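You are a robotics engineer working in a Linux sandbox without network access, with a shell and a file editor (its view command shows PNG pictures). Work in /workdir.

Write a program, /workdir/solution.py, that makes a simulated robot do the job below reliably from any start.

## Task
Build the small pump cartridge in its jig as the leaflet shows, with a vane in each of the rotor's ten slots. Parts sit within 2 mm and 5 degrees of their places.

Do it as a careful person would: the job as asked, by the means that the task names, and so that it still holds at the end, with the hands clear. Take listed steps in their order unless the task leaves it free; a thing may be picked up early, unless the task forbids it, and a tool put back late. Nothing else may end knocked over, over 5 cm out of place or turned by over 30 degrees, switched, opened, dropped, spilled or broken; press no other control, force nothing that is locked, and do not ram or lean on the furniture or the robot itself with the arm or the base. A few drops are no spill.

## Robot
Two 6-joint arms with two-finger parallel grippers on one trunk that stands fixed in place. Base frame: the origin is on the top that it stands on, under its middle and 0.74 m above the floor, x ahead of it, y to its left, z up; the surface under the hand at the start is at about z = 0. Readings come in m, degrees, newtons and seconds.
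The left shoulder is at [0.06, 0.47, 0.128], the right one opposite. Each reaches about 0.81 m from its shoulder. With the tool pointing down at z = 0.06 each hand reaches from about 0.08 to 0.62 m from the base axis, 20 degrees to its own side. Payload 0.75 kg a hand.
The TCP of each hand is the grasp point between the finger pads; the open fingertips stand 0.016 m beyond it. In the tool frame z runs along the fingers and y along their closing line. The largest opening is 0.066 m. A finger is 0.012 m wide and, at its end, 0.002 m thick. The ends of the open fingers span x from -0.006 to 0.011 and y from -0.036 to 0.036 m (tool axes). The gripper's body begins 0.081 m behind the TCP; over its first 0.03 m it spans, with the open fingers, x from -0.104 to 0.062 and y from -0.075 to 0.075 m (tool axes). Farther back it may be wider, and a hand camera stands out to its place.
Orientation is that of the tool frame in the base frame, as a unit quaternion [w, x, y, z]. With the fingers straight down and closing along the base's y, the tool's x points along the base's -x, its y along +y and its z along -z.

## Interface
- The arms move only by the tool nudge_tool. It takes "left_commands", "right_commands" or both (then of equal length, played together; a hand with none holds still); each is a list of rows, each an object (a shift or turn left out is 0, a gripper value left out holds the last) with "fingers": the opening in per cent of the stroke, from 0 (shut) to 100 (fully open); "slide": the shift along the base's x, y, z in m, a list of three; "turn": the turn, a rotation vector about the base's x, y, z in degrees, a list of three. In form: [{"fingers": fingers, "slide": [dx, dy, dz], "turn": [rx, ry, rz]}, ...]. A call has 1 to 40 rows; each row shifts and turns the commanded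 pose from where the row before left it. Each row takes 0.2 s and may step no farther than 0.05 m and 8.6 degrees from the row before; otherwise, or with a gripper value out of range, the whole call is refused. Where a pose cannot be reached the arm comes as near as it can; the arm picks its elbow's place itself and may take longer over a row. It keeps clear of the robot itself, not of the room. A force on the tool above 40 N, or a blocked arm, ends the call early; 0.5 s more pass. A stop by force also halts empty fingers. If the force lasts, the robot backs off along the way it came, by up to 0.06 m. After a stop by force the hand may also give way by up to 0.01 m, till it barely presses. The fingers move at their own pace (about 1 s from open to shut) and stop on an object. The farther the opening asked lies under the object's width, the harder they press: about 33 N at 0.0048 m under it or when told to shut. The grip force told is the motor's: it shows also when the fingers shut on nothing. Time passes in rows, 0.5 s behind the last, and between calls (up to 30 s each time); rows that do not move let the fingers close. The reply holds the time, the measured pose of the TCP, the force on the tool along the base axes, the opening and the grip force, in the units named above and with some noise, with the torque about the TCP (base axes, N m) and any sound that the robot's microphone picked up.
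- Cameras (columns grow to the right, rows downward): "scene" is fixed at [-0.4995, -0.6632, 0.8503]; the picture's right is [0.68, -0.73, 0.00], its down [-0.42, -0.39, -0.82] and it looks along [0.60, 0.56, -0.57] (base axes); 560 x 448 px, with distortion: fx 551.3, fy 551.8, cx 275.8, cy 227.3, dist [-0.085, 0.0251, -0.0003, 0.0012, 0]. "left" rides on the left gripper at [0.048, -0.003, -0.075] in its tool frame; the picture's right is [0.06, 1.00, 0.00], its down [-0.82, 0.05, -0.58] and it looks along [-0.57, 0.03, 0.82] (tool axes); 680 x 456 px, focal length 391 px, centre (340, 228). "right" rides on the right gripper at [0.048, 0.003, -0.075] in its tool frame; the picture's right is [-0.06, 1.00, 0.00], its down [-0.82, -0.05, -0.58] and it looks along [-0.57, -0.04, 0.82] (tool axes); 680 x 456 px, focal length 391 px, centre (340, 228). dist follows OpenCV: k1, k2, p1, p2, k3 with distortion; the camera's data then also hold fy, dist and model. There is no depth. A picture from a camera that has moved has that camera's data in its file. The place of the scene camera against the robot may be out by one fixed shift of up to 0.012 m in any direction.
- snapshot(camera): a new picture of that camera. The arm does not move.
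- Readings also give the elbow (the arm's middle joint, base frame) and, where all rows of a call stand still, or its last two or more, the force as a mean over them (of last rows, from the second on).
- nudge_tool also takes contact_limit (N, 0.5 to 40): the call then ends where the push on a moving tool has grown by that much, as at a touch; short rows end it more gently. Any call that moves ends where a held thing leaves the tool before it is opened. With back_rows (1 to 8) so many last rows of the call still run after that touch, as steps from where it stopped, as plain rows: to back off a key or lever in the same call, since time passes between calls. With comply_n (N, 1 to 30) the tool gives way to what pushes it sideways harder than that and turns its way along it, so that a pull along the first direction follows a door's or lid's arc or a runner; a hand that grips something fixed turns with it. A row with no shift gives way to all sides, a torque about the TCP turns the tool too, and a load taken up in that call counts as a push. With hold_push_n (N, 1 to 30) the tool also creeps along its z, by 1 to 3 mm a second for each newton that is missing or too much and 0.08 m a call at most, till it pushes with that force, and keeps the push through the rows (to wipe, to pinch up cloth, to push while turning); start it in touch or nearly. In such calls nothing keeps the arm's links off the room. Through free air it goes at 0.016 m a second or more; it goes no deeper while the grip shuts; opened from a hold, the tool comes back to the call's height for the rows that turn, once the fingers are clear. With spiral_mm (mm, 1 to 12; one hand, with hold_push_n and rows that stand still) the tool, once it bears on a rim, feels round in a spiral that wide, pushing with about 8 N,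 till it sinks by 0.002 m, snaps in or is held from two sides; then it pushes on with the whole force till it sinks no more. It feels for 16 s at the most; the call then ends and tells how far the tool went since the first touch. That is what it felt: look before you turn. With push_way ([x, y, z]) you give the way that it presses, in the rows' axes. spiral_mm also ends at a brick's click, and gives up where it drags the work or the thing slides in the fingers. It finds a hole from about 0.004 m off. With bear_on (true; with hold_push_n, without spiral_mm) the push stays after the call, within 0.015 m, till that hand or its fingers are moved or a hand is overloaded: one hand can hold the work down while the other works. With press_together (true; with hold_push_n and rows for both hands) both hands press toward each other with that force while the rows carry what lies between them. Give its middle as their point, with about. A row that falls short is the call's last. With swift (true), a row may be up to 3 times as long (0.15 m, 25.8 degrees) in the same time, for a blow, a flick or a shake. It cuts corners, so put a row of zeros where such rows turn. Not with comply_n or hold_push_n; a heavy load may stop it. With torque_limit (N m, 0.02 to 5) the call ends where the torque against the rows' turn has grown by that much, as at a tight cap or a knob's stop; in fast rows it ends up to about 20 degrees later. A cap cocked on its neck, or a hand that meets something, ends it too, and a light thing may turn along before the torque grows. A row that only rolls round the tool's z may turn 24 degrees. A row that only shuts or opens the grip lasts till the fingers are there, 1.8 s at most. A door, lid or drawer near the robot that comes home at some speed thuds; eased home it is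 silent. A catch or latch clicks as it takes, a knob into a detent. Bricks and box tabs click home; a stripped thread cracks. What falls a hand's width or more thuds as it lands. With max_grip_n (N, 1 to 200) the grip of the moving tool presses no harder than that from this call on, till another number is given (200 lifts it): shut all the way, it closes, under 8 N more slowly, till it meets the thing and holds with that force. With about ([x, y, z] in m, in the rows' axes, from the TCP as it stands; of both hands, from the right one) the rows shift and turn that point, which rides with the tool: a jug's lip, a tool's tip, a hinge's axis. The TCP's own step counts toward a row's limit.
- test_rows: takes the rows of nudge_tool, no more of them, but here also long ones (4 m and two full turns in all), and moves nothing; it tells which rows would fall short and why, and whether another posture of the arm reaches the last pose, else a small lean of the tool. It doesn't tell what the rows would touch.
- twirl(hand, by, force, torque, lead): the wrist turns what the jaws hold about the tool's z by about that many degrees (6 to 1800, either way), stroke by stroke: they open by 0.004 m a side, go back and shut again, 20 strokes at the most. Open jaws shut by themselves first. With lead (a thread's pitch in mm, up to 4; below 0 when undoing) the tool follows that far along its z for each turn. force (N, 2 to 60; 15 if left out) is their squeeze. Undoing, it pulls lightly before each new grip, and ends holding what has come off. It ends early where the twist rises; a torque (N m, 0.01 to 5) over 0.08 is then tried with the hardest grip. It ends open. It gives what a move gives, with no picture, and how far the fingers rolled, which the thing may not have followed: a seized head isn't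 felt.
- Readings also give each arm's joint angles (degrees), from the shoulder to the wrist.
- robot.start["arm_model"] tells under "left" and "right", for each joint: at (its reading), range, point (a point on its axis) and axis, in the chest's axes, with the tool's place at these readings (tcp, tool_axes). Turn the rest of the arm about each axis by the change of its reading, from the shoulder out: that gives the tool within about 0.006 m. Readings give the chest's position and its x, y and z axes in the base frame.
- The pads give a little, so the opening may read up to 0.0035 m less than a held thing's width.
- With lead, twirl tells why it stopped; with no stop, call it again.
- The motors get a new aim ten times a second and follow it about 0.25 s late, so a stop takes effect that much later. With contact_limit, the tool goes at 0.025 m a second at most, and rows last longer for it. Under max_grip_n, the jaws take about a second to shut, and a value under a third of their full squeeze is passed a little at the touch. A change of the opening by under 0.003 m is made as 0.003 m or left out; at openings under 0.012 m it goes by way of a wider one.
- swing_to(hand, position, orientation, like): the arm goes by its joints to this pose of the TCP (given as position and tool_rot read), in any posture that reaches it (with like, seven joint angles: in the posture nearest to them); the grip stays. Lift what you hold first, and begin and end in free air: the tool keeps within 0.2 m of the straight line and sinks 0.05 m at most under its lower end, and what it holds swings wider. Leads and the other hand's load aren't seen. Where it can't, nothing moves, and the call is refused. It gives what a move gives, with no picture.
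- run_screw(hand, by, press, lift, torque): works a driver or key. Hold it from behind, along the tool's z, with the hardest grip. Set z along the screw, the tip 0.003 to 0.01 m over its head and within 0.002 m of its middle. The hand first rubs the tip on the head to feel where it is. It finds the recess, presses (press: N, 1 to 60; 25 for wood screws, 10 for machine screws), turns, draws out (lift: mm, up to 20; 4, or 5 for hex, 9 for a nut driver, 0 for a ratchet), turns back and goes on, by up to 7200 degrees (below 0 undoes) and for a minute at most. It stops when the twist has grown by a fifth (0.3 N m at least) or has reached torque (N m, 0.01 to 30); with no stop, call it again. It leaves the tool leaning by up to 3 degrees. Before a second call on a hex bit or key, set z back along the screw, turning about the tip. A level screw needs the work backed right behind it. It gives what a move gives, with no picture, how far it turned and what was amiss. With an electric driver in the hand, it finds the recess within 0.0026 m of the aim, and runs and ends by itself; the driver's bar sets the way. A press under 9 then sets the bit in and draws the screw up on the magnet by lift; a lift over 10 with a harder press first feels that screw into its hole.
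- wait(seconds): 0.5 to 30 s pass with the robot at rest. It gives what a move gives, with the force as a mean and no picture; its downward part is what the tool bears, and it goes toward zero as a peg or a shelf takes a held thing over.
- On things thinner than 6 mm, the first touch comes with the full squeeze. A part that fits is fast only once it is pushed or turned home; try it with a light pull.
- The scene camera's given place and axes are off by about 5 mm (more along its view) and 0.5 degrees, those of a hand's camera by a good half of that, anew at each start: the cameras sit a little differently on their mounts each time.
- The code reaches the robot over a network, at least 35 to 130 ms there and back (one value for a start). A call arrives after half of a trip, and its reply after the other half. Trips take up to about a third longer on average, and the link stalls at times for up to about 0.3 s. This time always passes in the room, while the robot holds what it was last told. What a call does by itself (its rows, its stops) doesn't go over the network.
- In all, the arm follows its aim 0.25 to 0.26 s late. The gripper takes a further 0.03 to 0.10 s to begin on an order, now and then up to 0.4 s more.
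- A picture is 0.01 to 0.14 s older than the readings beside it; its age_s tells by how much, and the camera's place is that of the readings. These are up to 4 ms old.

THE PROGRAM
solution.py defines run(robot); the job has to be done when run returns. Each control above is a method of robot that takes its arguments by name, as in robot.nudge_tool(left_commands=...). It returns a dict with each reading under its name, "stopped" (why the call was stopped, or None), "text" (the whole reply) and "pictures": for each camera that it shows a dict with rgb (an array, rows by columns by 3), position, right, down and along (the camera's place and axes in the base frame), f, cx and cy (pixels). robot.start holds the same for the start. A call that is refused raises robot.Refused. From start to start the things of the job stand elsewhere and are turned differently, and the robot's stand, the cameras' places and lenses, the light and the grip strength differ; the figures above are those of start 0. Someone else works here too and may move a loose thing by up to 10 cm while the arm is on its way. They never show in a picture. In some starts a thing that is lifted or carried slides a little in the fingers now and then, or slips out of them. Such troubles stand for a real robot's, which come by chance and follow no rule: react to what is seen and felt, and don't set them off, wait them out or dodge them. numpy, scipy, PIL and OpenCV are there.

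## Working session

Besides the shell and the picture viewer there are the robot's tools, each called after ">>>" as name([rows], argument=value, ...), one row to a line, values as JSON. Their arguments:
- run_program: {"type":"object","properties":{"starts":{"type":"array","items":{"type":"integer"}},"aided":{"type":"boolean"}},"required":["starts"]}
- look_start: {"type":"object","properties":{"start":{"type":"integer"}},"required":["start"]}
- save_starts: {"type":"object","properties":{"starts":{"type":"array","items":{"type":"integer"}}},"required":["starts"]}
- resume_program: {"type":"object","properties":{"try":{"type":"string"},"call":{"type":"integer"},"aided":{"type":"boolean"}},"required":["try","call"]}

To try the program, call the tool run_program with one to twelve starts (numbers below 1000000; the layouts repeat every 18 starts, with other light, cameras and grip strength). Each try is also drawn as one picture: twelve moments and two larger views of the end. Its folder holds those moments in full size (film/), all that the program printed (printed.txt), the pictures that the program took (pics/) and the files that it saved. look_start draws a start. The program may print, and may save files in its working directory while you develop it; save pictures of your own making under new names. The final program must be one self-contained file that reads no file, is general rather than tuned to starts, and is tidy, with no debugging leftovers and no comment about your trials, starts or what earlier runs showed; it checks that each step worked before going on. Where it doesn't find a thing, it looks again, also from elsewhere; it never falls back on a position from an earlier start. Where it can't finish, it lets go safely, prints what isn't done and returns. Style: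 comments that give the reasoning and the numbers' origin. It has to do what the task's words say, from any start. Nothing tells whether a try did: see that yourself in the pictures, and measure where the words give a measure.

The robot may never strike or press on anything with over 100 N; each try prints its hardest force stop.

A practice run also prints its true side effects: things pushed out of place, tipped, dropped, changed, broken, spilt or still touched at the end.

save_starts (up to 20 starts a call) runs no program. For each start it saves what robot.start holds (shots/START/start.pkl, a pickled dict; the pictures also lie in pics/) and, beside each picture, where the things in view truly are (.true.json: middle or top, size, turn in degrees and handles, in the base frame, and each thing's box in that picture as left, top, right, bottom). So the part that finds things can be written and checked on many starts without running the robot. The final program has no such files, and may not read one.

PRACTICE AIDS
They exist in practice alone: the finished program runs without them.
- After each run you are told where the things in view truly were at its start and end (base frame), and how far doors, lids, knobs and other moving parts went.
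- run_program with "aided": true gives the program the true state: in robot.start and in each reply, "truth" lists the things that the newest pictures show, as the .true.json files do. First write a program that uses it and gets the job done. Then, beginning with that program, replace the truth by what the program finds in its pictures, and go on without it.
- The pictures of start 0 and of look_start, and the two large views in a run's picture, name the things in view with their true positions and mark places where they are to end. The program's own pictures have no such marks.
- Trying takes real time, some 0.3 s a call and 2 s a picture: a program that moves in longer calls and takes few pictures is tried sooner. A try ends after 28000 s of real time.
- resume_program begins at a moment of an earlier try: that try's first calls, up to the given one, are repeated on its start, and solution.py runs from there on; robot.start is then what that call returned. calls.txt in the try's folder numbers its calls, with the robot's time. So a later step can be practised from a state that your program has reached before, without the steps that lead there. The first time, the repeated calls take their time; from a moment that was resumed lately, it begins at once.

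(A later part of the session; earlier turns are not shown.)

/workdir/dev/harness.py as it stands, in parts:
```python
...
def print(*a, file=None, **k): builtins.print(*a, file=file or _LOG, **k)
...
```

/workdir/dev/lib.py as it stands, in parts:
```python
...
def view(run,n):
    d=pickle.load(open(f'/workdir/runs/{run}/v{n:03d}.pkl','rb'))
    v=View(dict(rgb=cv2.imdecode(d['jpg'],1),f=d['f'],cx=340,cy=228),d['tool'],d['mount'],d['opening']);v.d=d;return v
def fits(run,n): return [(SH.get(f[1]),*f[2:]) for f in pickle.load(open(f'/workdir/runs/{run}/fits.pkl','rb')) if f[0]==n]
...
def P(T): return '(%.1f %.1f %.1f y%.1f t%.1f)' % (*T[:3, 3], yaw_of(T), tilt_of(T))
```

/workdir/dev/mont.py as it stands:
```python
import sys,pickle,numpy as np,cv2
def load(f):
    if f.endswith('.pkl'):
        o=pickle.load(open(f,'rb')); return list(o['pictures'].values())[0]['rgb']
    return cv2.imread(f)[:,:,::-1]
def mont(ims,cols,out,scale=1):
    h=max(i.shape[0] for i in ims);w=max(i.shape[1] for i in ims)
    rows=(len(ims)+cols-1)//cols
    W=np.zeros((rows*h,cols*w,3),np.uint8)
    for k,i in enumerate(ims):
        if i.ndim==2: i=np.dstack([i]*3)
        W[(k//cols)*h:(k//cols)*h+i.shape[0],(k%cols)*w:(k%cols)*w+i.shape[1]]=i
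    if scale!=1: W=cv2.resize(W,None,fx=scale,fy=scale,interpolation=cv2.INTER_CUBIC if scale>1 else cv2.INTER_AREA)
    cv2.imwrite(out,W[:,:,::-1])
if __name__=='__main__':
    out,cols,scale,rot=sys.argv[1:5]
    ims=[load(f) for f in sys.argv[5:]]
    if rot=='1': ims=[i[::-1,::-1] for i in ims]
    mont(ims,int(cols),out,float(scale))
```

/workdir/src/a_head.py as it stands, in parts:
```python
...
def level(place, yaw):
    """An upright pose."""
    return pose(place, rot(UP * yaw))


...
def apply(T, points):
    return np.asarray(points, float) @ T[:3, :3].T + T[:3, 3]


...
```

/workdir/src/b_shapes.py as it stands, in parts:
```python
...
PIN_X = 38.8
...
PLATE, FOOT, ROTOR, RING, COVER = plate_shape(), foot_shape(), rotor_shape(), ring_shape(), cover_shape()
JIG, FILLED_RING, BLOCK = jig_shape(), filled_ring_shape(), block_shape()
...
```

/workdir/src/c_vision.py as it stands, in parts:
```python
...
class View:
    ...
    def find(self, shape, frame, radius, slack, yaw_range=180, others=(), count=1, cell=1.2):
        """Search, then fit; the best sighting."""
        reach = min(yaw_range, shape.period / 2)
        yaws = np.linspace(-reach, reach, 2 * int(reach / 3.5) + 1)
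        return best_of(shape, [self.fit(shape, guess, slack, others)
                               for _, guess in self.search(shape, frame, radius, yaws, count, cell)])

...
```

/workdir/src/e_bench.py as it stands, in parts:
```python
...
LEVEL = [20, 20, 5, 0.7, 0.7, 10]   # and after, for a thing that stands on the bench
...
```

```bash
cd /workdir && grep -n '' runs/039_start102/log.txt | sed -n 20,75p | cut -c1-150; awk '$2+0>=0' runs/039_start102/moves.txt | grep -n 'sent' | sed -n 60,125p | cut -c1-130; cat dev/show.py; cat src/b_shapes.py | sed -n 90,205p
```

```text
20:  feel [0. 0.] [-0.52 -0.24 -5.41  0.2  -0.25  0.11] [-0.1  0.  -1.9]
21:  feel [0. 0.] [  0.29   0.29 -12.12   0.4   -0.39   0.02] [-3.2  3.5 -2.2]
22:  sink 29.8 29.8 (257.0 149.4 92.8) [-3.2  3.5 -2.2]
23:  sink 15.7 15.8 (257.1 149.2 78.6) [-2.6  4.6  1.2]
24:  sink 2.4 1.8 (257.3 149.1 65.3) [-2.5  4.9  0.8]
25:  sink 2.2 -0.5 (257.3 149.2 65.1) [-4.6  5.2  9.6]
26:  sink 1.5 -2.7 (257.0 149.1 64.5) [-4.7  5.1 14.3]
27:  sink 1.3 -4.2 (257.0 149.1 64.2) [-5.1  6.3 16.9]
28:  sink 1.0 -5.5 (257.1 149.1 63.9) [-5.1  8.2 19.5]
29: v14 find rotor (260.1 148.3 34.4 y-20.8 t0.7) sc 0.75 n282
30: v14 find rotor (260.1 148.2 34.4 y-20.8 t0.7) sc 0.76 n281
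31: v14 find rotor (260.3 147.1 35.4 y15.9 t1.7) sc 0.70 n287
32: v14 find rotor (261.2 145.5 43.8 y16.3 t3.0) sc 0.44 n288
33: v14 find rotor (261.1 145.2 62.7 y-3.5 t1.5) sc 0.17 n287
34: v14 find rotor (261.7 143.2 67.0 y-5.5 t0.3) sc 0.17 n288
35:SEATED rotor (-0.1 -0.2 32.7 y-20.3 t0.7) 0.7562709212321039
36: v14 fit jig (260.1 149.2 2.2 y-0.7 t0.8) sc 0.74 n533
37: v15 find ring (82.0 148.1 -1.0 y76.3 t0.1) sc 0.74 n310
38: v15 find jig (81.3 148.1 0.3 y76.8 t0.2) sc 0.31 n423
39: v15 find cover (72.9 147.1 -1.5 y-13.6 t0.7) sc 0.21 n326
40:PLAN ring 24.7380266079197 left 0 None lean 25.000000000000004
41: v16 find ring (82.8 148.4 -0.8 y75.9 t0.2) sc 0.71 n200
42:at grasp [-0.25  0.37  0.09  0.07  0.12  0.54]
43: v18 fit ring (292.7 200.2 112.7 y3.8 t6.3) sc 0.68 n110
44:held [-2.62  0.52 -0.47 -0.26  2.95  4.16]
45: v18 fit jig (261.8 147.5 2.2 y-0.9 t0.0) sc 0.69 n141
46: v19 fit ring (260.4 147.8 85.1 y-1.2 t0.2) sc 0.66 n109
47:held [-0.04  0.15 -0.06  0.06  0.08  0.03]
48: v19 fit jig (261.6 145.7 2.1 y-0.1 t0.0) sc 0.44 n84
49: v19 find jig (261.6 145.6 2.1 y-0.1 t0.0) sc 0.45 n83
50:  entry [-0.22  0.18 -0.48  0.14  0.07 -0.36]
51:  feel [0. 0.] [ 0.45  0.27 -4.89 -0.12 -0.32  0.78] [ 1.8 -3.1 -1.6]
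52:  feel [0. 0.] [ 0.59 -0.26 -6.58 -0.31 -0.5   0.69] [ 3.4 -6.   5.9]
53:  sink 18.4 18.4 (241.5 111.1 103.7) [ 3.4 -6.   5.9]
54:  sink 14.5 4.4 (241.4 109.4 99.8) [ 2.9 -3.5 17.9]
55:  sink 12.5 0.5 (241.5 109.0 97.9) [ 2.7 -3.6 22.2]
56:  sink 11.2 -1.5 (241.3 108.6 96.5) [ 2.4 -4.2 21.1]
57:  sink 10.8 -2.8 (241.3 108.5 96.1) [ 1.7 -3.9 22.8]
58: !! t183.8 left stopped in row 5 (left hand): the held thing left the tool; the commanded pose is now the measured one {} (284.6 133.7 165.5)
59:The ring: it slipped out of the fingers.
60: v20 find ring (259.4 148.7 -9.6 y44.4 t0.5) sc 0.22 n300
61: v20 find ring (269.4 152.9 79.8 y-85.7 t44.2) sc 0.22 n256
62: v20 find ring (259.5 142.6 71.5 y1.3 t5.8) sc 0.71 n228
63: v20 find ring (251.5 150.0 62.3 y0.2 t17.3) sc 0.41 n227
64: v20 find ring (273.6 158.0 83.4 y3.9 t43.3) sc 0.27 n256
65: v20 find ring (276.5 138.5 74.1 y-17.8 t27.2) sc 0.21 n264
66: v20 find ring (241.5 152.4 60.9 y1.7 t31.6) sc 0.41 n228
67: v20 find ring (277.7 145.5 82.1 y9.3 t29.4) sc 0.24 n238
68: v20 find ring (281.0 140.7 80.5 y-35.7 t18.6) sc 0.23 n250
69: v20 find ring (250.2 143.5 62.9 y52.6 t15.9) sc 0.38 n215
70: v20 find ring (307.8 153.5 81.6 y-13.3 t7.4) sc 0.15 n285
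71: v20 find ring (308.3 151.6 84.0 y-1.8 t16.7) sc 0.15 n275
72: v20 find ring (296.8 137.6 100.1 y-9.1 t30.3) sc 0.19 n260
73: v20 find ring (282.5 133.2 89.2 y-2.6 t37.7) sc 0.19 n253
74: v20 find ring (257.7 142.6 69.7 y1.4 t7.0) sc 0.62 n226
75: v20 find ring (262.0 156.6 85.5 y81.2 t42.1) sc 0.24 n229
64:64 t135.7 l (127.5 137.9 86.9) F[ 0. -0.  3.] w30.1 g0 sent 14 [-37.4  -1.2 -71.   -8.3  16.9  45.5] op30.0 
65:65 t136.5 l (127.4 138.0 86.7) F[ 0. -1.  4.] w30.1 g0 sent 0   
66:66 t140.0 l (112.0 121.8 61.9) F[-1.  2.  2.] w30.1 g0 sent 13 [-16.2 -17.2 -24.4  -0.1   0.6  -0.7]  
67:67 t141.4 l (109.7 121.3 55.8) F[ 1. -0.  4.] w30.1 g0 sent 3 [-1.9  2.  -8.1  0.2 -0.1 -0.4]  
68:68 t142.6 l (111.0 121.0 54.9) F[-1.  2.  3.] w30.1 g0 sent 2 [ 3.8 -3.   0.6 -0.5 -0.   0.3]  
69:69 t144.8 l (110.3 120.3 38.4) F[ 1. -1.  3.] w30.1 g0 sent 7 [ -3.    2.5 -18.6   0.6   0.1  -0.1]  
70:70 t146.2 l (111.1 121.0 33.6) F[ 2. -2.  3.] w30.1 g0 sent 3 [ 1.1  0.4 -3.8  0.2 -0.1  0.4]  
71:71 t147.4 l (111.8 121.4 33.1) F[2. 0. 7.] w13.1 g33 sent 0  op0.0 
72:72 t148.2 l (111.8 121.5 33.1) F[2. 0. 6.] w13.1 g33 sent 0   
73:73 t149.0 l (111.8 121.5 33.1) F[ 2. -0.  6.] w13.1 g32 sent 0   
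74:74 t152.1 l (111.2 123.7 72.1) F[  1.  -3. -14.] w13.1 g33 sent 9 [ 1.9 -5.9 55.9 -1.4 -0.5 -0.1]  
75:75 t157.7 l (278.0 164.9 148.0) F[ 0. -0. -4.] w13.1 g33 sent 24 [165.2  51.2  60.4   9.1  -0.3 -75.8]  
76:76 t158.5 l (278.0 165.0 147.8) F[ 0.  0. -5.] w13.1 g34 sent 0   
77:77 t160.8 l (239.8 117.4 129.5) F[-5.  8. -8.] w13.1 g34 sent 7 [-38.  -52.6 -14.8  -0.2  -6.2  -4.7]  
78:78 t162.4 l (239.2 114.0 122.1) F[ 1.  0. -4.] w13.1 g32 sent 4 [ -2.4  -0.8 -10.4  -0.4   0.5  -0.6]  
79:79 t163.6 l (239.1 113.9 118.3) F[ 0. -1. -6.] w13.1 g33 sent 2 [ 2.1  0.5 -2.2  0.2 -0.7  0.4]  
80:80 t164.4 l (239.0 113.9 118.1) F[-0. -1. -5.] w13.1 g34 sent 0   
81:81 t166.1 l (240.7 110.0 115.3) F[-4.  7. -9.] w13.1 g33 sent 3 [ 3.1 -6.1 -1.1 -1.1 -0.1  1.4]  
82:82 t167.4 l (241.1 113.2 113.6) F[-0.  1. -6.] w13.1 g33 sent 2 [-1.7  6.7 -5.2  1.7  0.5 -0.1]  
83:83 t168.6 l (241.8 110.6 112.9) F[-4.  9. -8.] w13.1 g33 sent 2 [ 0.5 -7.3  2.5 -1.4 -0.7 -0.3]  
84:84 t169.8 l (240.5 111.6 109.8) F[  6. -10. -10.] w13.1 g33 sent 2 [-2.7  2.9  5.6 -0.8 -0.  -0.8]  
85:85 t171.8 l (241.5 111.5 105.4) F[ 2. -3. -2.] w13.0 g32 sent 6 [  1.    0.9 -17.    1.2   0.5   1. ]  
86:86 t173.4 l (241.5 111.1 103.7) F[ 3. -6.  6.] w12.8 g33 sent 4 [-0.8 -0.5 -4.9  0.  -0.   0.1]  
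87:87 t176.2 l (241.4 109.4 99.8) F[ 3. -4. 18.] w13.3 g33 sent 10 [  0.   0. -14.   0.   0.   0.]  
88:88 t177.5 l (241.5 109.0 97.9) F[ 3. -4. 22.] w13.7 g33 sent 3 [ 0.   0.  -3.9  0.   0.   0. ]  
89:89 t178.7 l (241.3 108.6 96.5) F[ 2. -4. 21.] w14.0 g33 sent 2 [ 0.   0.  -1.9  0.   0.   0. ]  
90:90 t179.7 l (241.3 108.5 96.1) F[ 2. -4. 23.] w14.0 g32 sent 1 [ 0.   0.  -1.3  0.   0.   0. ]  
91:91 t181.9 l (243.6 112.4 111.9) F[ -2.   6. -19.] w14.2 g33 sent 7 [ 2.  -3.  46.8 -1.3 -1.   0.6]  
92:92 t183.8 l (284.6 133.7 165.5) F[-0.  2. -0.] w0.0 g25 sent 6 [58.7 36.8 23.3  1.1  3.4  2.7]  
93:93 t185.0 l (284.7 133.8 165.5) F[ 0. -0.  1.] w14.0 g0 sent 0  op14.0 
94:94 t185.9 l (284.7 133.8 165.4) F[-0.  0.  1.] w14.0 g0 sent 0   
95:95 t188.5 l (284.9 133.0 211.6) F[-2.  3. -4.] w14.0 g0 sent 9 [-0.3 -0.7 51.7 -0.7 -0.4  0.3]  
96:96 t194.6 l (321.6 160.4 166.5) F[ 6. -7.  1.] w65.5 g0 sent 10 [ 38.1  28.4 -41.5 -16.2 -28.1  -0.2] op66.0 
97:97 t195.4 l (321.6 160.4 166.4) F[ 5. -7.  1.] w65.5 g0 sent 0   
98:98 t204.1 l (265.2 179.5 161.1) F[ 4. -5.  0.] w29.5 g0 sent 8 [-58.5  18.4 -11.    5.5  14.9  31.5] op30.0 
99:99 t204.8 l (265.1 179.6 161.1) F[ 4. -5.  0.] w29.5 g0 sent 0   
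100:100 t207.8 l (261.4 179.2 135.5) F[-0. -0.  3.] w29.5 g0 sent 10 [ -1.7  -0.9 -32.6   0.2   1.8  -0.5]  
101:101 t209.3 l (259.4 180.1 128.1) F[ 1. -1.  2.] w29.5 g0 sent 4 [-2.4 -0.7 -6.2  0.1  0.   0.6]  
102:102 t210.6 l (261.3 178.5 127.7) F[-4.  6. -2.] w29.5 g0 sent 2 [ 3.2 -2.3  2.3 -0.2 -0.3 -0.7]  
103:103 t211.8 l (260.9 178.9 128.0) F[ 5. -7.  0.] w29.5 g0 sent 2 [-2.8  3.2  3.8 -0.5 -0.4  0.8]  
104:104 t214.0 l (256.2 180.9 110.7) F[ 0. -0.  4.] w29.5 g0 sent 7 [ -3.5   0.9 -24.6   1.1   0.9  -0.1]  
105:105 t215.6 l (259.1 181.2 107.1) F[-0. -0.  4.] w29.5 g0 sent 3 [ 4.   0.9 -3.2 -0.7 -0.  -0.8]  
106:106 t216.9 l (259.3 181.1 106.5) F[ 1. -0.  4.] w12.1 g33 sent 0  op0.0 
107:107 t217.7 l (259.3 181.1 106.5) F[ 1. -1.  5.] w12.1 g33 sent 0   
108:108 t218.5 l (259.3 181.1 106.4) F[ 0. -0.  5.] w12.1 g33 sent 0   
109:109 t221.8 l (263.6 181.6 153.4) F[ 2. -2.  1.] w0.0 g26 sent 9 [ 3.2 -2.1 56.7 -1.3 -1.4 -0. ]  
110:110 t223.1 l (263.5 181.7 153.3) F[ 2. -3.  2.] w14.0 g0 sent 0  op14.0 
111:111 t223.8 l (263.5 181.7 153.3) F[ 2. -1.  1.] w14.0 g0 sent 0   
112:112 t226.4 l (265.1 180.1 195.4) F[ 2. -2. -4.] w14.0 g0 sent 9 [ 0.7 -0.4 51.1 -0.6 -0.6  0.3]  
113:113 t228.1 l (267.4 150.2 154.9) F[ 4. -7.  1.] w65.9 g0 sent 4 [  0.5 -31.9 -42.6  -2.6 -14.9  -1.7] op66.0 
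114:114 t228.9 l (267.4 150.3 154.9) F[ 4. -8.  1.] w65.9 g0 sent 0   
115:115 t230.7 l (256.6 190.2 148.4) F[ 5. -7. -0.] w0.0 g24 sent 3 [-9.3 42.3 -9.5  0.2  9.9  0.5] op0.0 
116:116 t232.9 l (256.7 190.4 130.4) F[0. 0. 4.] w0.0 g24 sent 7 [  1.7  -0.8 -24.7   1.2   1.   -0.3]  
117:117 t234.2 l (258.8 191.7 126.5) F[ 1. -0.  4.] w0.0 g24 sent 3 [ 0.3  0.8 -4.1  0.   0.  -0.4]  
118:118 t235.5 l (257.7 191.4 125.9) F[ 5. -6.  0.] w0.0 g24 sent 2 [-1.9 -0.4  5.9 -0.8 -1.1  0.3]  
119:119 t238.3 l (257.4 191.9 117.3) F[ 2. -1.  9.] w0.0 g24 sent 10 [  0.   0. -14.   0.   0.   0.]  
120:120 t240.3 l (257.1 193.5 115.3) F[-2.  6. 19.] w0.0 g24 sent 6 [ 0.   0.  -8.5  0.   0.   0. ]  
121:121 t241.5 l (257.0 193.8 114.4) F[-4.  7. 22.] w0.0 g24 sent 2 [ 0.   0.  -2.1  0.   0.   0. ]  
122:122 t244.1 l (257.6 189.2 151.3) F[ 2. -1. -5.] w0.0 g24 sent 9 [ 1.3 -3.3 54.9 -1.1 -0.5 -0.6]  
123:123 t252.7 l (248.0 146.4 178.4) F[-2.  3. -0.] w66.1 g0 sent 39 [ -8.3 -42.7  17.3   8.4  15.7 180.3] op66.0 
124:124 t253.5 l (248.0 146.4 178.4) F[-2.  3. -1.] w66.1 g0 sent 0   
125:125 t255.3 l (270.8 113.3 152.0) F[0. 0. 3.] w0.0 g24 sent 3 [ 20.2 -32.2 -27.8  -2.8 -11.2   0.4] op0.0 
126:126 t257.6 l (268.3 115.5 133.4) F[ 1. -1.  4.] w0.0 g24 sent 8 [ -2.2   1.6 -18.1   0.6  -0.1  -0.3]  
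127:127 t259.0 l (267.5 115.7 126.7) F[-2.  3.  0.] w0.0 g24 sent 3 [ 0.1 -0.4 -5.1  0.2  0.  -0.7]  
128:128 t260.2 l (268.1 114.8 126.4) F[ 4. -6.  2.] w0.0 g23 sent 2 [ 1.1 -0.2  5.3 -1.3 -0.1  1.2]  
129:129 t263.0 l (268.6 112.3 120.4) F[ 1. -3.  6.] w0.0 g23 sent 10 [  0.   0. -14.   0.   0.   0.]  
"""show.py cols scale [box] run:n,n,n run:n ... (n with r suffix: raw)"""
from lib import *
cols=int(sys.argv[1]);sc=float(sys.argv[2]);ims=[];box=(0,0,680,456)
for a in sys.argv[3:]:
    if ':' not in a: box=tuple(map(int,a.split(',')));continue
    run,ns=a.split(':')
    for n in ns.split(','):
        raw=n.endswith('r');n=int(n.rstrip('r'));v=view(run,n);F=[] if raw else fits(run,n)
        im=overlay(v,[f[3] if len(f)>3 else f[:2] for f in F],sc,box);cv2.putText(im,str(n),(4,16),0,.55,(255,0,255),2);ims.append(im)
mont(ims,cols,'/workdir/pics/m1.png')

    def solid(p):
        return (in_post(p, RING_RADIUS - 0.3, PLATE_TOP) | in_post(p, 8.4, SHAFT_TOP - 1)
                | in_post(abs(p), 2.2, PIN_TOP - 1, PIN_HOLES[1]))
    return Shape("plate", np.vstack(edges), posts, solid, (PLATE_TOP,), 180)


def foot_shape():
    return Shape("foot", rectangle(51.7, 64.7, JIG_TOP, corner=12), [], lambda p: in_box(p, 51.7, 64.7, JIG_TOP),
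                 (JIG_TOP,), 180)


def jig_shape():
    """The plate with the jig's foot. The plate can turn in it, so this is only for finding it."""
    return PLATE._replace(name="jig", edges=np.vstack([PLATE.edges, FOOT.edges[::2]]), faces=(JIG_TOP, PLATE_TOP))


def rotor_shape():
    half = 1.9
    sector = [arc(30.65, BODY, span=(5, 31)), arc(ROTOR_RADIUS, 0, span=(5, 31), spacing=4),
              line([SLOT_FOOT, 1.4, BODY], [SLOT_FOOT, -1.4, BODY], spacing=0.9),
              line([SLOT_FOOT + 0.7, -half, BODY], [30, -half, BODY], spacing=1.2),
              line([30, half, BODY], [SLOT_FOOT + 0.7, half, BODY], spacing=1.2)]
    edges = np.vstack([arc(9.5, BODY), repeated(sector, np.arange(10) * SLOT_PITCH)])
    return Shape("rotor", edges, [(0, 0, ROTOR_RADIUS, 2, BODY - 2)],
                 lambda p: in_post(p, ROTOR_RADIUS - 0.3, BODY), (BODY,), SLOT_PITCH)


def ring_shape():
    edges = [arc(45.6, BODY, spacing=3), arc(RING_RADIUS, 0, spacing=5),
             arc((32.4, 35.15), BODY, spacing=3), arc(RING_BORE, 0, spacing=5)]
    edges += [arc(2.8, BODY, hole, dark=1, spacing=1.2) for hole in BOLT_HOLES + PIN_HOLES]

    def solid(p):
        in_bore = np.hypot(p[..., 0] / RING_BORE[0], p[..., 1] / RING_BORE[1]) < 1.02
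        return in_post(p, RING_RADIUS - 0.3, BODY) & ~in_bore
    return Shape("ring", np.vstack(edges), [(0, 0, RING_RADIUS, 2, BODY - 2)], solid, (BODY,), 180)


def filled_ring_shape():
    """The ring round the rotor: the gap between them is nearly black, and hides the bore's wall."""
    edges = [arc(45.6, BODY, spacing=3), arc(RING_RADIUS, 0, spacing=5), arc((31.9, 34.7), BODY - 0.5, dark=1)]
    edges += [arc(2.4, BODY - 0.4, hole, dark=1, spacing=1.2) for hole in BOLT_HOLES]
    edges += [arc(2.8, BODY, hole, spacing=1.2) for hole in PIN_HOLES]
    return RING._replace(edges=np.vstack(edges), solid=lambda p: in_post(p, RING_RADIUS - 0.3, BODY - 0.8))


def cover_shape():
    top, notch_x, notch_y = 12.0, 13.8, 34.7
    half = [arc(45.7, top, span=(-70, 70), spacing=3), arc(RING_RADIUS, 0, span=(-70, 70), spacing=5),
            line([-12, notch_y, top], [12, notch_y, top])]
    half += [line([x, notch_y + 0.5, top], [x, 43, top], spacing=1.4) for x in (-notch_x, notch_x)]
    edges = [repeated(half, (0, 180)), arc(BOSS_RADIUS - 0.3, BOSS_TOP, spacing=3),
             arc(BOSS_RADIUS, top, spacing=4), arc(11.0, BOSS_TOP, spacing=3), arc(9.0, BOSS_TOP, spacing=3)]
    edges += [arc(2.8, top, hole, dark=1, spacing=1.2) for hole in BOLT_HOLES + PIN_HOLES]

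    def solid(p):
        in_notch = (abs(p[..., 0]) < notch_x + 0.3) & (abs(p[..., 1]) > notch_y - 0.3)
        return in_post(p, RING_RADIUS - 0.3, top) & ~in_notch | in_post(p, BOSS_RADIUS - 0.3, BOSS_TOP)
    return Shape("cover", np.vstack(edges), [(0, 0, BOSS_RADIUS, top + 1, BOSS_TOP - 1)], solid,
                 (top, BOSS_TOP), 180)


def block_shape():
    mouth = rectangle(5.75, 2.5, BLOCK_TOP, corner=0.6)
    edges = [rectangle(36, 77, BLOCK_TOP, corner=7, spacing=3), rectangle(36, 77, 0, corner=7, dark=1, spacing=4)]
    edges += [moved(mouth, pose([x, y, 0])) for x, y, _ in POCKETS]
    return Shape("block", np.vstack(edges), [], lambda p: in_box(p, 36, 77, BLOCK_TOP), (BLOCK_TOP,), 180)


def vane_shape(length, width):
    x, y = length / 2, width / 2
    edges = [rectangle(x, y, z, corner=0.4, spacing=0.6) for z in (0, BODY)]
    edges += [line([i, j, 1], [i, j, BODY - 1], spacing=1.5) for i in (-x, x) for j in (-y, y)]
    return Shape("vane", np.vstack(edges), [], lambda p: in_box(p, x, y, BODY), (BODY,), 180)


def lying_shape():
    """A vane on its face. Its ends get as many samples as its sides, or any two long edges would pass for it."""
    x, y, top = BODY / 2, VANE_WIDTH / 2 - 0.2, VANE_THICKNESS
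    ends = [line([x, 0.6 - y, z], [x, y - 0.6, z], spacing=0.4) for z in (0, top)]
    sides = [line([x - 0.6, y, z], [0.6 - x, y, z], spacing=1.5) for z in (0, top)]
    return Shape("vane", repeated(ends + sides, (0, 180)), [], lambda p: in_box(p, x, y, top), (top,), 180)


def combined(bodies):
    """One shape for upright bodies (shape, pose) that sit on each other, the uppermost last."""
    edges = np.vstack([moved(shape.edges, T) for shape, T in bodies])
    posts = [(*apply(T, [x, y, 0])[:2], radius, low + T[2, 3], high + T[2, 3])
             for shape, T in bodies for x, y, radius, low, high in shape.posts]
    top, seat = bodies[-1]
    return Shape("jig", edges, posts, lambda p: np.any([shape.solid(apply(inv(T), p)) for shape, T in bodies], 0),
                 tuple(z + seat[2, 3] for z in top.faces), 180)


def finger_corners(opening, side):
    """Corners of a finger's outline as its own camera sees it, in the tool frame."""
    corners = np.array([[-17.93, 4.56, -30.0], [-1.52, 0, 15.3], [8.48, 0, 15.3], [8.48, 1.55, 15.3],
                        [14.39, 15.33, -15.0]])
    return (corners + [0, opening / 2, 0]) * [1, side, 1]


def finger_shape(opening):
    edges = []
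    for side in (-1, 1):
        corners = finger_corners(opening, side)
        for a, b, spacing in zip(corners, corners[1:], (1.6, 0.6, 0.5, 1.2)):
            edges.append(line(a + 0.12 * (b - a), b - 0.12 * (b - a), dark=-side, spacing=spacing))
    return Shape("fingers", np.vstack(edges), [], lambda p: np.zeros(p.shape[:-1], bool), (), 360)


PLATE, FOOT, ROTOR, RING, COVER = plate_shape(), foot_shape(), rotor_shape(), ring_shape(), cover_shape()
JIG, FILLED_RING, BLOCK = jig_shape(), filled_ring_shape(), block_shape()
# The fingers close along a vane's y: on its faces, or, where it has to be picked up, on its edges.
VANE, EDGEWISE = vane_shape(VANE_WIDTH, VANE_THICKNESS), vane_shape(VANE_THICKNESS, VANE_WIDTH)
LYING = lying_shape()
```

View /workdir/runs/039_start102/film.png

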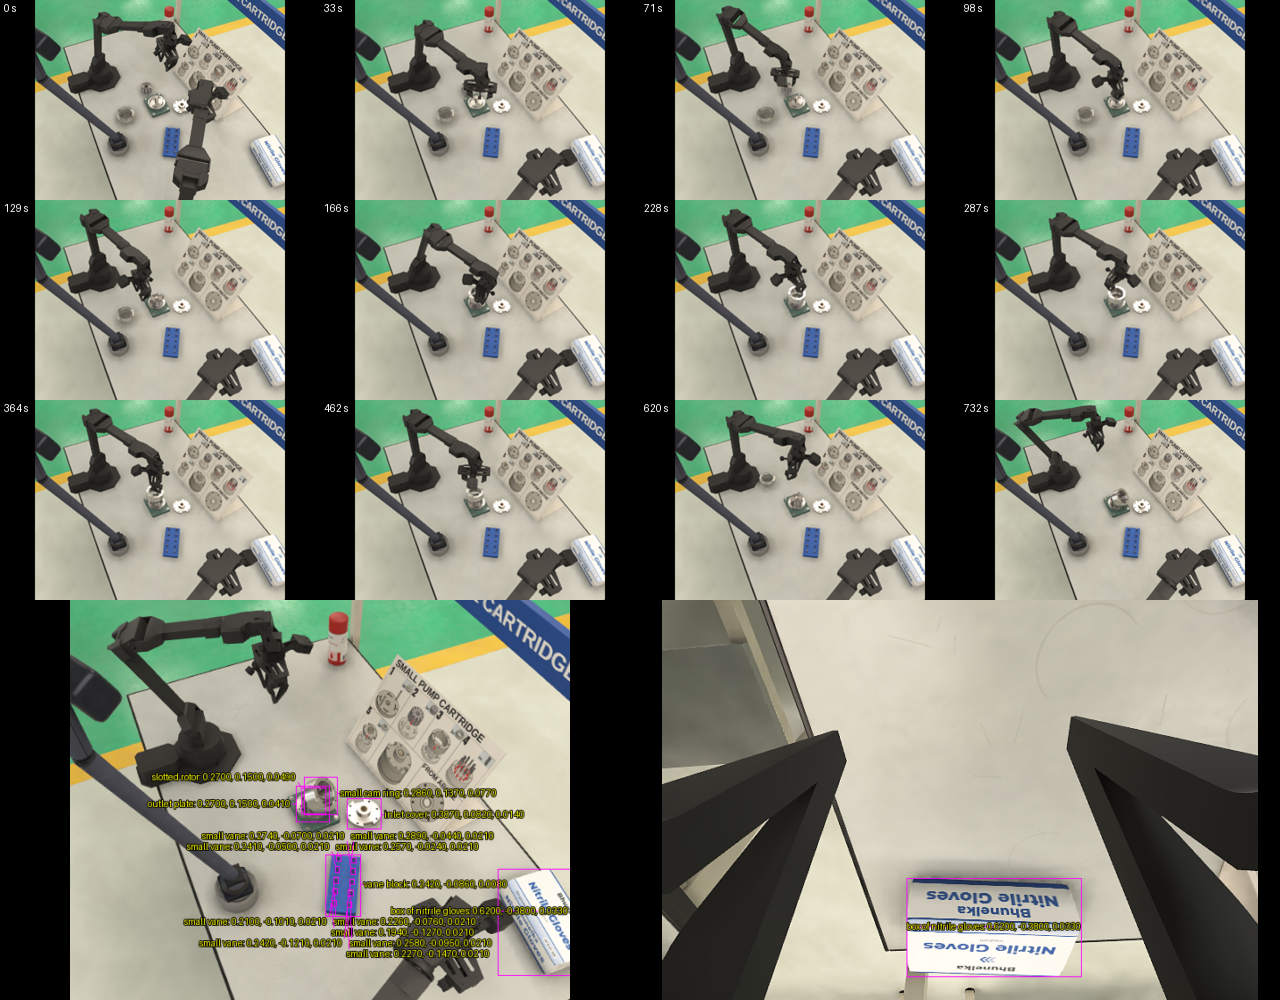

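```bash
cd /workdir && python3 dev/show.py 2 0.95 039_start102:18,19,20r,21r,22r,23r && sed -n 1,88p src/b_shapes.py | grep -n '^[A-Z]' 
```

```text
6:JIG_TOP = 14.0
7:PLATE_TOP = 32.0
8:SHAFT_TOP = 73.0
9:PIN_TOP = 75.0
10:PIN_X = 38.8
11:BODY = 34.0                       # height of the rotor, the ring and the vanes
12:STACK_TOP = PLATE_TOP + BODY
13:ROTOR_RADIUS = 31.0
14:SLOT_PITCH = 36.0
15:SLOT_FOOT = 20.7                  # radius at which a slot begins
16:RING_RADIUS = 46.0
17:RING_BORE = (31.7, 34.5)          # half axes of the cam
18:BOSS_RADIUS, BOSS_TOP = 18.3, 28.0
19:VANE_WIDTH, VANE_THICKNESS = 9.6, 2.8
20:BLOCK_TOP = 16.0
21:POCKETS = [np.array([x, y, 4.0]) for x in (-19.0, 19.0) for y in (-60.0, -30.0, 0.0, 30.0, 60.0)]
22:BOLT_HOLES = [polar(40.0, angle)[:2] for angle in (48, 132, 228, 312)]
23:PIN_HOLES = [(-PIN_X, 0.0), (PIN_X, 0.0)]
24:FINGERTIP = np.array([3.5, 0.0, 15.3])   # middle of the pads' end, in the tool frame
32:Shape = namedtuple("Shape", "name edges posts solid faces period")
```

View /workdir/pics/m1.png

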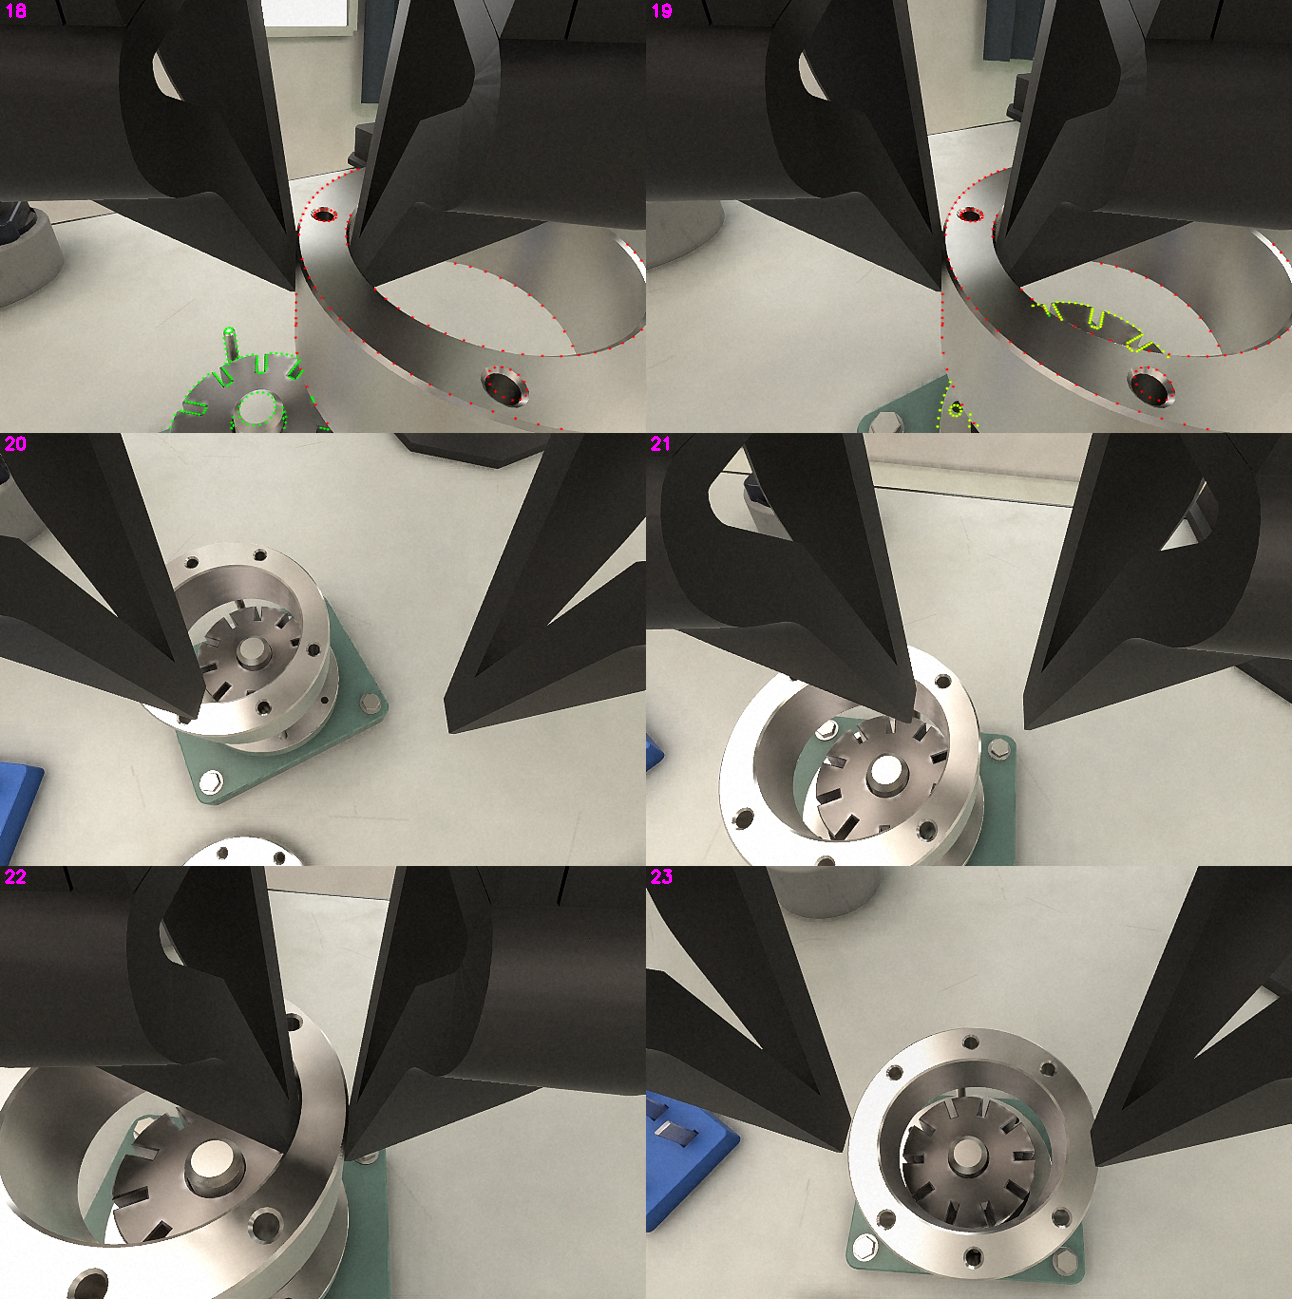

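```bash
cd /workdir/dev && cat > t24.py <<'E'
from lib import *
F=pickle.load(open('/workdir/runs/039_start102/fits.pkl','rb'))
for f in F:
    if f[1]=='ring' and f[3]>0.55 and f[0]>=18:
        T=f[2];print(f[0],P(T),round(f[3],2),'holes',apply(T,[[-PIN_X,0,0],[PIN_X,0,0]]).round(1).tolist(),'y-ends z',apply(T,[[0,-40,0],[0,40,0]])[:,2].round(1))
v=view('039_start102',23)
for n in (20,23,25):
    v=view('039_start102',n)
    ring=max((f for f in F if f[0]==n and f[1]=='ring'),key=lambda f:f[3])[2]
    s=v.find(JIG,level((260,148,2),0),20,LEVEL,8,[(RING,ring)]);print(n,P(s.pose),s.score,apply(s.pose,[[-PIN_X,0,75],[PIN_X,0,75]]).round(1).tolist())
E
python3 t24.py; grep -h -A3 'entry' ../runs/03[129]_start*/log.txt | grep feel | awk '{print}' | head -5; python3 show.py 2 2.5 220,20,480,300 039_start102:23r,25r
```

```text
18 (292.7 200.2 112.7 y3.8 t6.3) 0.68 holes [[254.2, 197.7, 116.9], [331.1, 202.8, 108.4]] y-ends z [112.6 112.8]
19 (260.4 147.8 85.1 y-1.2 t0.2) 0.66 holes [[221.6, 148.6, 85.0], [299.2, 147.0, 85.1]] y-ends z [84.9 85.2]
20 (259.5 142.6 71.5 y1.3 t5.8) 0.71 holes [[220.8, 141.6, 74.9], [298.1, 143.5, 68.0]] y-ends z [69.6 73.3]
20 (257.7 142.6 69.7 y1.4 t7.0) 0.62 holes [[219.2, 141.5, 74.1], [296.3, 143.6, 65.3]] y-ends z [67.9 71.5]
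20 (255.5 142.8 67.8 y2.1 t9.0) 0.55 holes [[217.2, 141.3, 73.6], [293.8, 144.3, 61.9]] y-ends z [66.2 69.4]
21 (259.5 142.0 70.9 y1.3 t6.0) 0.73 holes [[220.9, 141.0, 74.5], [298.1, 142.9, 67.3]] y-ends z [68.9 72.9]
23 (260.0 151.6 72.1 y3.3 t4.6) 0.62 holes [[221.4, 149.3, 75.2], [298.6, 153.8, 69.0]] y-ends z [71.8 72.4]
24 (259.8 151.7 71.6 y3.8 t6.4) 0.67 holes [[221.2, 149.2, 74.5], [298.4, 154.1, 68.6]] y-ends z [74.8 68.3]
25 (260.1 152.1 71.7 y4.3 t4.8) 0.57 holes [[221.6, 149.2, 74.7], [298.7, 155.1, 68.8]] y-ends z [70.5 73. ]
26 (259.9 151.5 71.7 y3.1 t6.3) 0.77 holes [[221.4, 149.3, 75.6], [298.5, 153.7, 67.8]] y-ends z [70.  73.4]
26 (260.0 151.5 71.7 y3.6 t6.2) 0.76 holes [[221.4, 149.0, 75.5], [298.5, 154.0, 67.9]] y-ends z [69.9 73.4]
27 (260.2 151.1 71.7 y3.4 t5.8) 0.76 holes [[221.7, 148.8, 75.4], [298.8, 153.5, 68.0]] y-ends z [70.4 73. ]
29 (258.2 163.0 70.3 y-4.3 t7.0) 0.68 holes [[219.6, 166.0, 73.0], [296.8, 159.9, 67.6]] y-ends z [74.3 66.3]
29 (257.9 162.6 69.7 y-4.3 t7.1) 0.68 holes [[219.3, 165.7, 72.7], [296.5, 159.6, 66.7]] y-ends z [73.6 65.8]
30 (258.5 163.1 70.2 y-4.9 t6.7) 0.76 holes [[220.0, 166.5, 73.1], [297.1, 159.6, 67.3]] y-ends z [73.8 66.6]
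36 (256.6 162.3 70.6 y1.8 t6.5) 0.73 holes [[217.9, 161.3, 73.3], [295.3, 163.4, 67.8]] y-ends z [74.1 67. ]
36 (256.6 162.3 70.6 y1.8 t6.6) 0.72 holes [[217.9, 161.3, 73.4], [295.3, 163.4, 67.9]] y-ends z [74.2 67. ]
36 (256.5 162.2 70.4 y1.6 t6.3) 0.74 holes [[217.8, 161.2, 73.1], [295.2, 163.2, 67.6]] y-ends z [73.7 67. ]
36 (256.5 162.2 70.4 y1.6 t6.3) 0.74 holes [[217.8, 161.2, 73.1], [295.2, 163.2, 67.6]] y-ends z [73.7 67. ]
37 (256.7 162.8 70.9 y2.2 t6.4) 0.74 holes [[218.1, 161.4, 73.8], [295.4, 164.1, 67.9]] y-ends z [74.1 67.6]
43 (256.5 161.7 69.9 y0.1 t7.8) 0.73 holes [[217.8, 161.7, 71.8], [295.3, 161.6, 68.0]] y-ends z [75.  64.8]
43 (256.6 161.7 70.0 y0.1 t7.9) 0.73 holes [[217.8, 161.8, 71.9], [295.3, 161.6, 68.1]] y-ends z [75.2 64.8]
43 (256.5 161.7 69.9 y0.1 t7.8) 0.73 holes [[217.8, 161.7, 71.8], [295.3, 161.6, 68.0]] y-ends z [75.  64.8]
43 (256.5 161.6 69.8 y0.1 t7.8) 0.73 holes [[217.8, 161.7, 71.8], [295.3, 161.6, 67.9]] y-ends z [74.9 64.8]
43 (256.5 161.7 70.1 y0.0 t8.0) 0.72 holes [[217.8, 161.9, 72.1], [295.3, 161.6, 68.0]] y-ends z [75.2 64.9]
44 (256.9 162.3 70.3 y0.3 t7.7) 0.71 holes [[218.1, 162.2, 72.6], [295.6, 162.3, 68.1]] y-ends z [75.2 65.5]
50 (256.6 162.8 70.0 y1.4 t7.4) 0.68 holes [[217.9, 161.9, 71.3], [295.4, 163.7, 68.7]] y-ends z [75. 65.]
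50 (256.6 162.8 70.0 y1.2 t7.4) 0.68 holes [[217.9, 162.1, 71.4], [295.4, 163.5, 68.7]] y-ends z [75.  65.1]
50 (256.7 162.8 70.0 y1.5 t7.4) 0.68 holes [[217.9, 161.8, 71.3], [295.4, 163.7, 68.7]] y-ends z [75. 65.]
50 (256.6 162.8 70.0 y1.5 t7.4) 0.68 holes [[217.9, 161.9, 71.3], [295.4, 163.7, 68.7]] y-ends z [75. 65.]
51 (256.4 164.0 70.1 y1.4 t7.1) 0.77 holes [[217.7, 163.1, 71.6], [295.2, 164.9, 68.6]] y-ends z [74.8 65.4]
53 (250.4 176.5 86.1 y3.1 t16.8) 0.66 holes [[212.8, 175.2, 95.6], [288.0, 177.8, 76.6]] y-ends z [92.3 80. ]
62 (180.7 377.6 0.6 y63.3 t0.1) 0.71 holes [[163.3, 343.0, 0.6], [198.2, 412.3, 0.6]] y-ends z [0.7 0.5]
63 (180.1 376.9 0.1 y63.3 t0.4) 0.72 holes [[162.7, 342.3, -0.2], [197.5, 411.6, 0.4]] y-ends z [0.1 0.2]
65 (264.7 185.3 100.2 y-0.1 t6.4) 0.69 holes [[225.9, 185.5, 101.2], [303.5, 185.2, 99.3]] y-ends z [104.6  95.9]
66 (261.4 148.5 87.0 y9.5 t0.1) 0.65 holes [[223.1, 142.1, 86.9], [299.6, 154.8, 87.0]] y-ends z [86.9 87. ]
20 (262.4 148.6 1.6 y-0.7 t1.1) 0.320991618622779 [[224.8, 148.2, 77.2], [302.4, 147.3, 76.0]]
23 (260.3 148.5 1.6 y-0.6 t0.1) 0.4092653177032109 [[221.3, 148.9, 76.5], [298.9, 148.0, 76.6]]
25 (260.6 149.9 1.3 y8.7 t0.2) 0.7394976339773685 [[221.9, 143.9, 76.1], [298.6, 155.6, 76.4]]
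  feel [0. 0.] [ 0.06 -0.38 -7.01 -0.47  0.1   0.04] [ 1.  -1.1 -2.6]
  feel [0. 0.] [-1.26  0.75 -6.33  0.19  0.33 -0.47] [ 0.8 -0.1 -4.2]
  feel [0. 0.] [-0.59  2.57 -2.28  0.85  0.13 -0.92] [ 0.8 -1.3  5.7]
  feel [0. 0.] [-1.1   3.92 -3.63  1.93  0.7  -1.27] [ 3.8 -5.2 12.9]
  feel [0. 0.] [-1.3   4.12 -3.71  2.38  1.07 -1.41] [ 5.1 -6.9 11.2]
```

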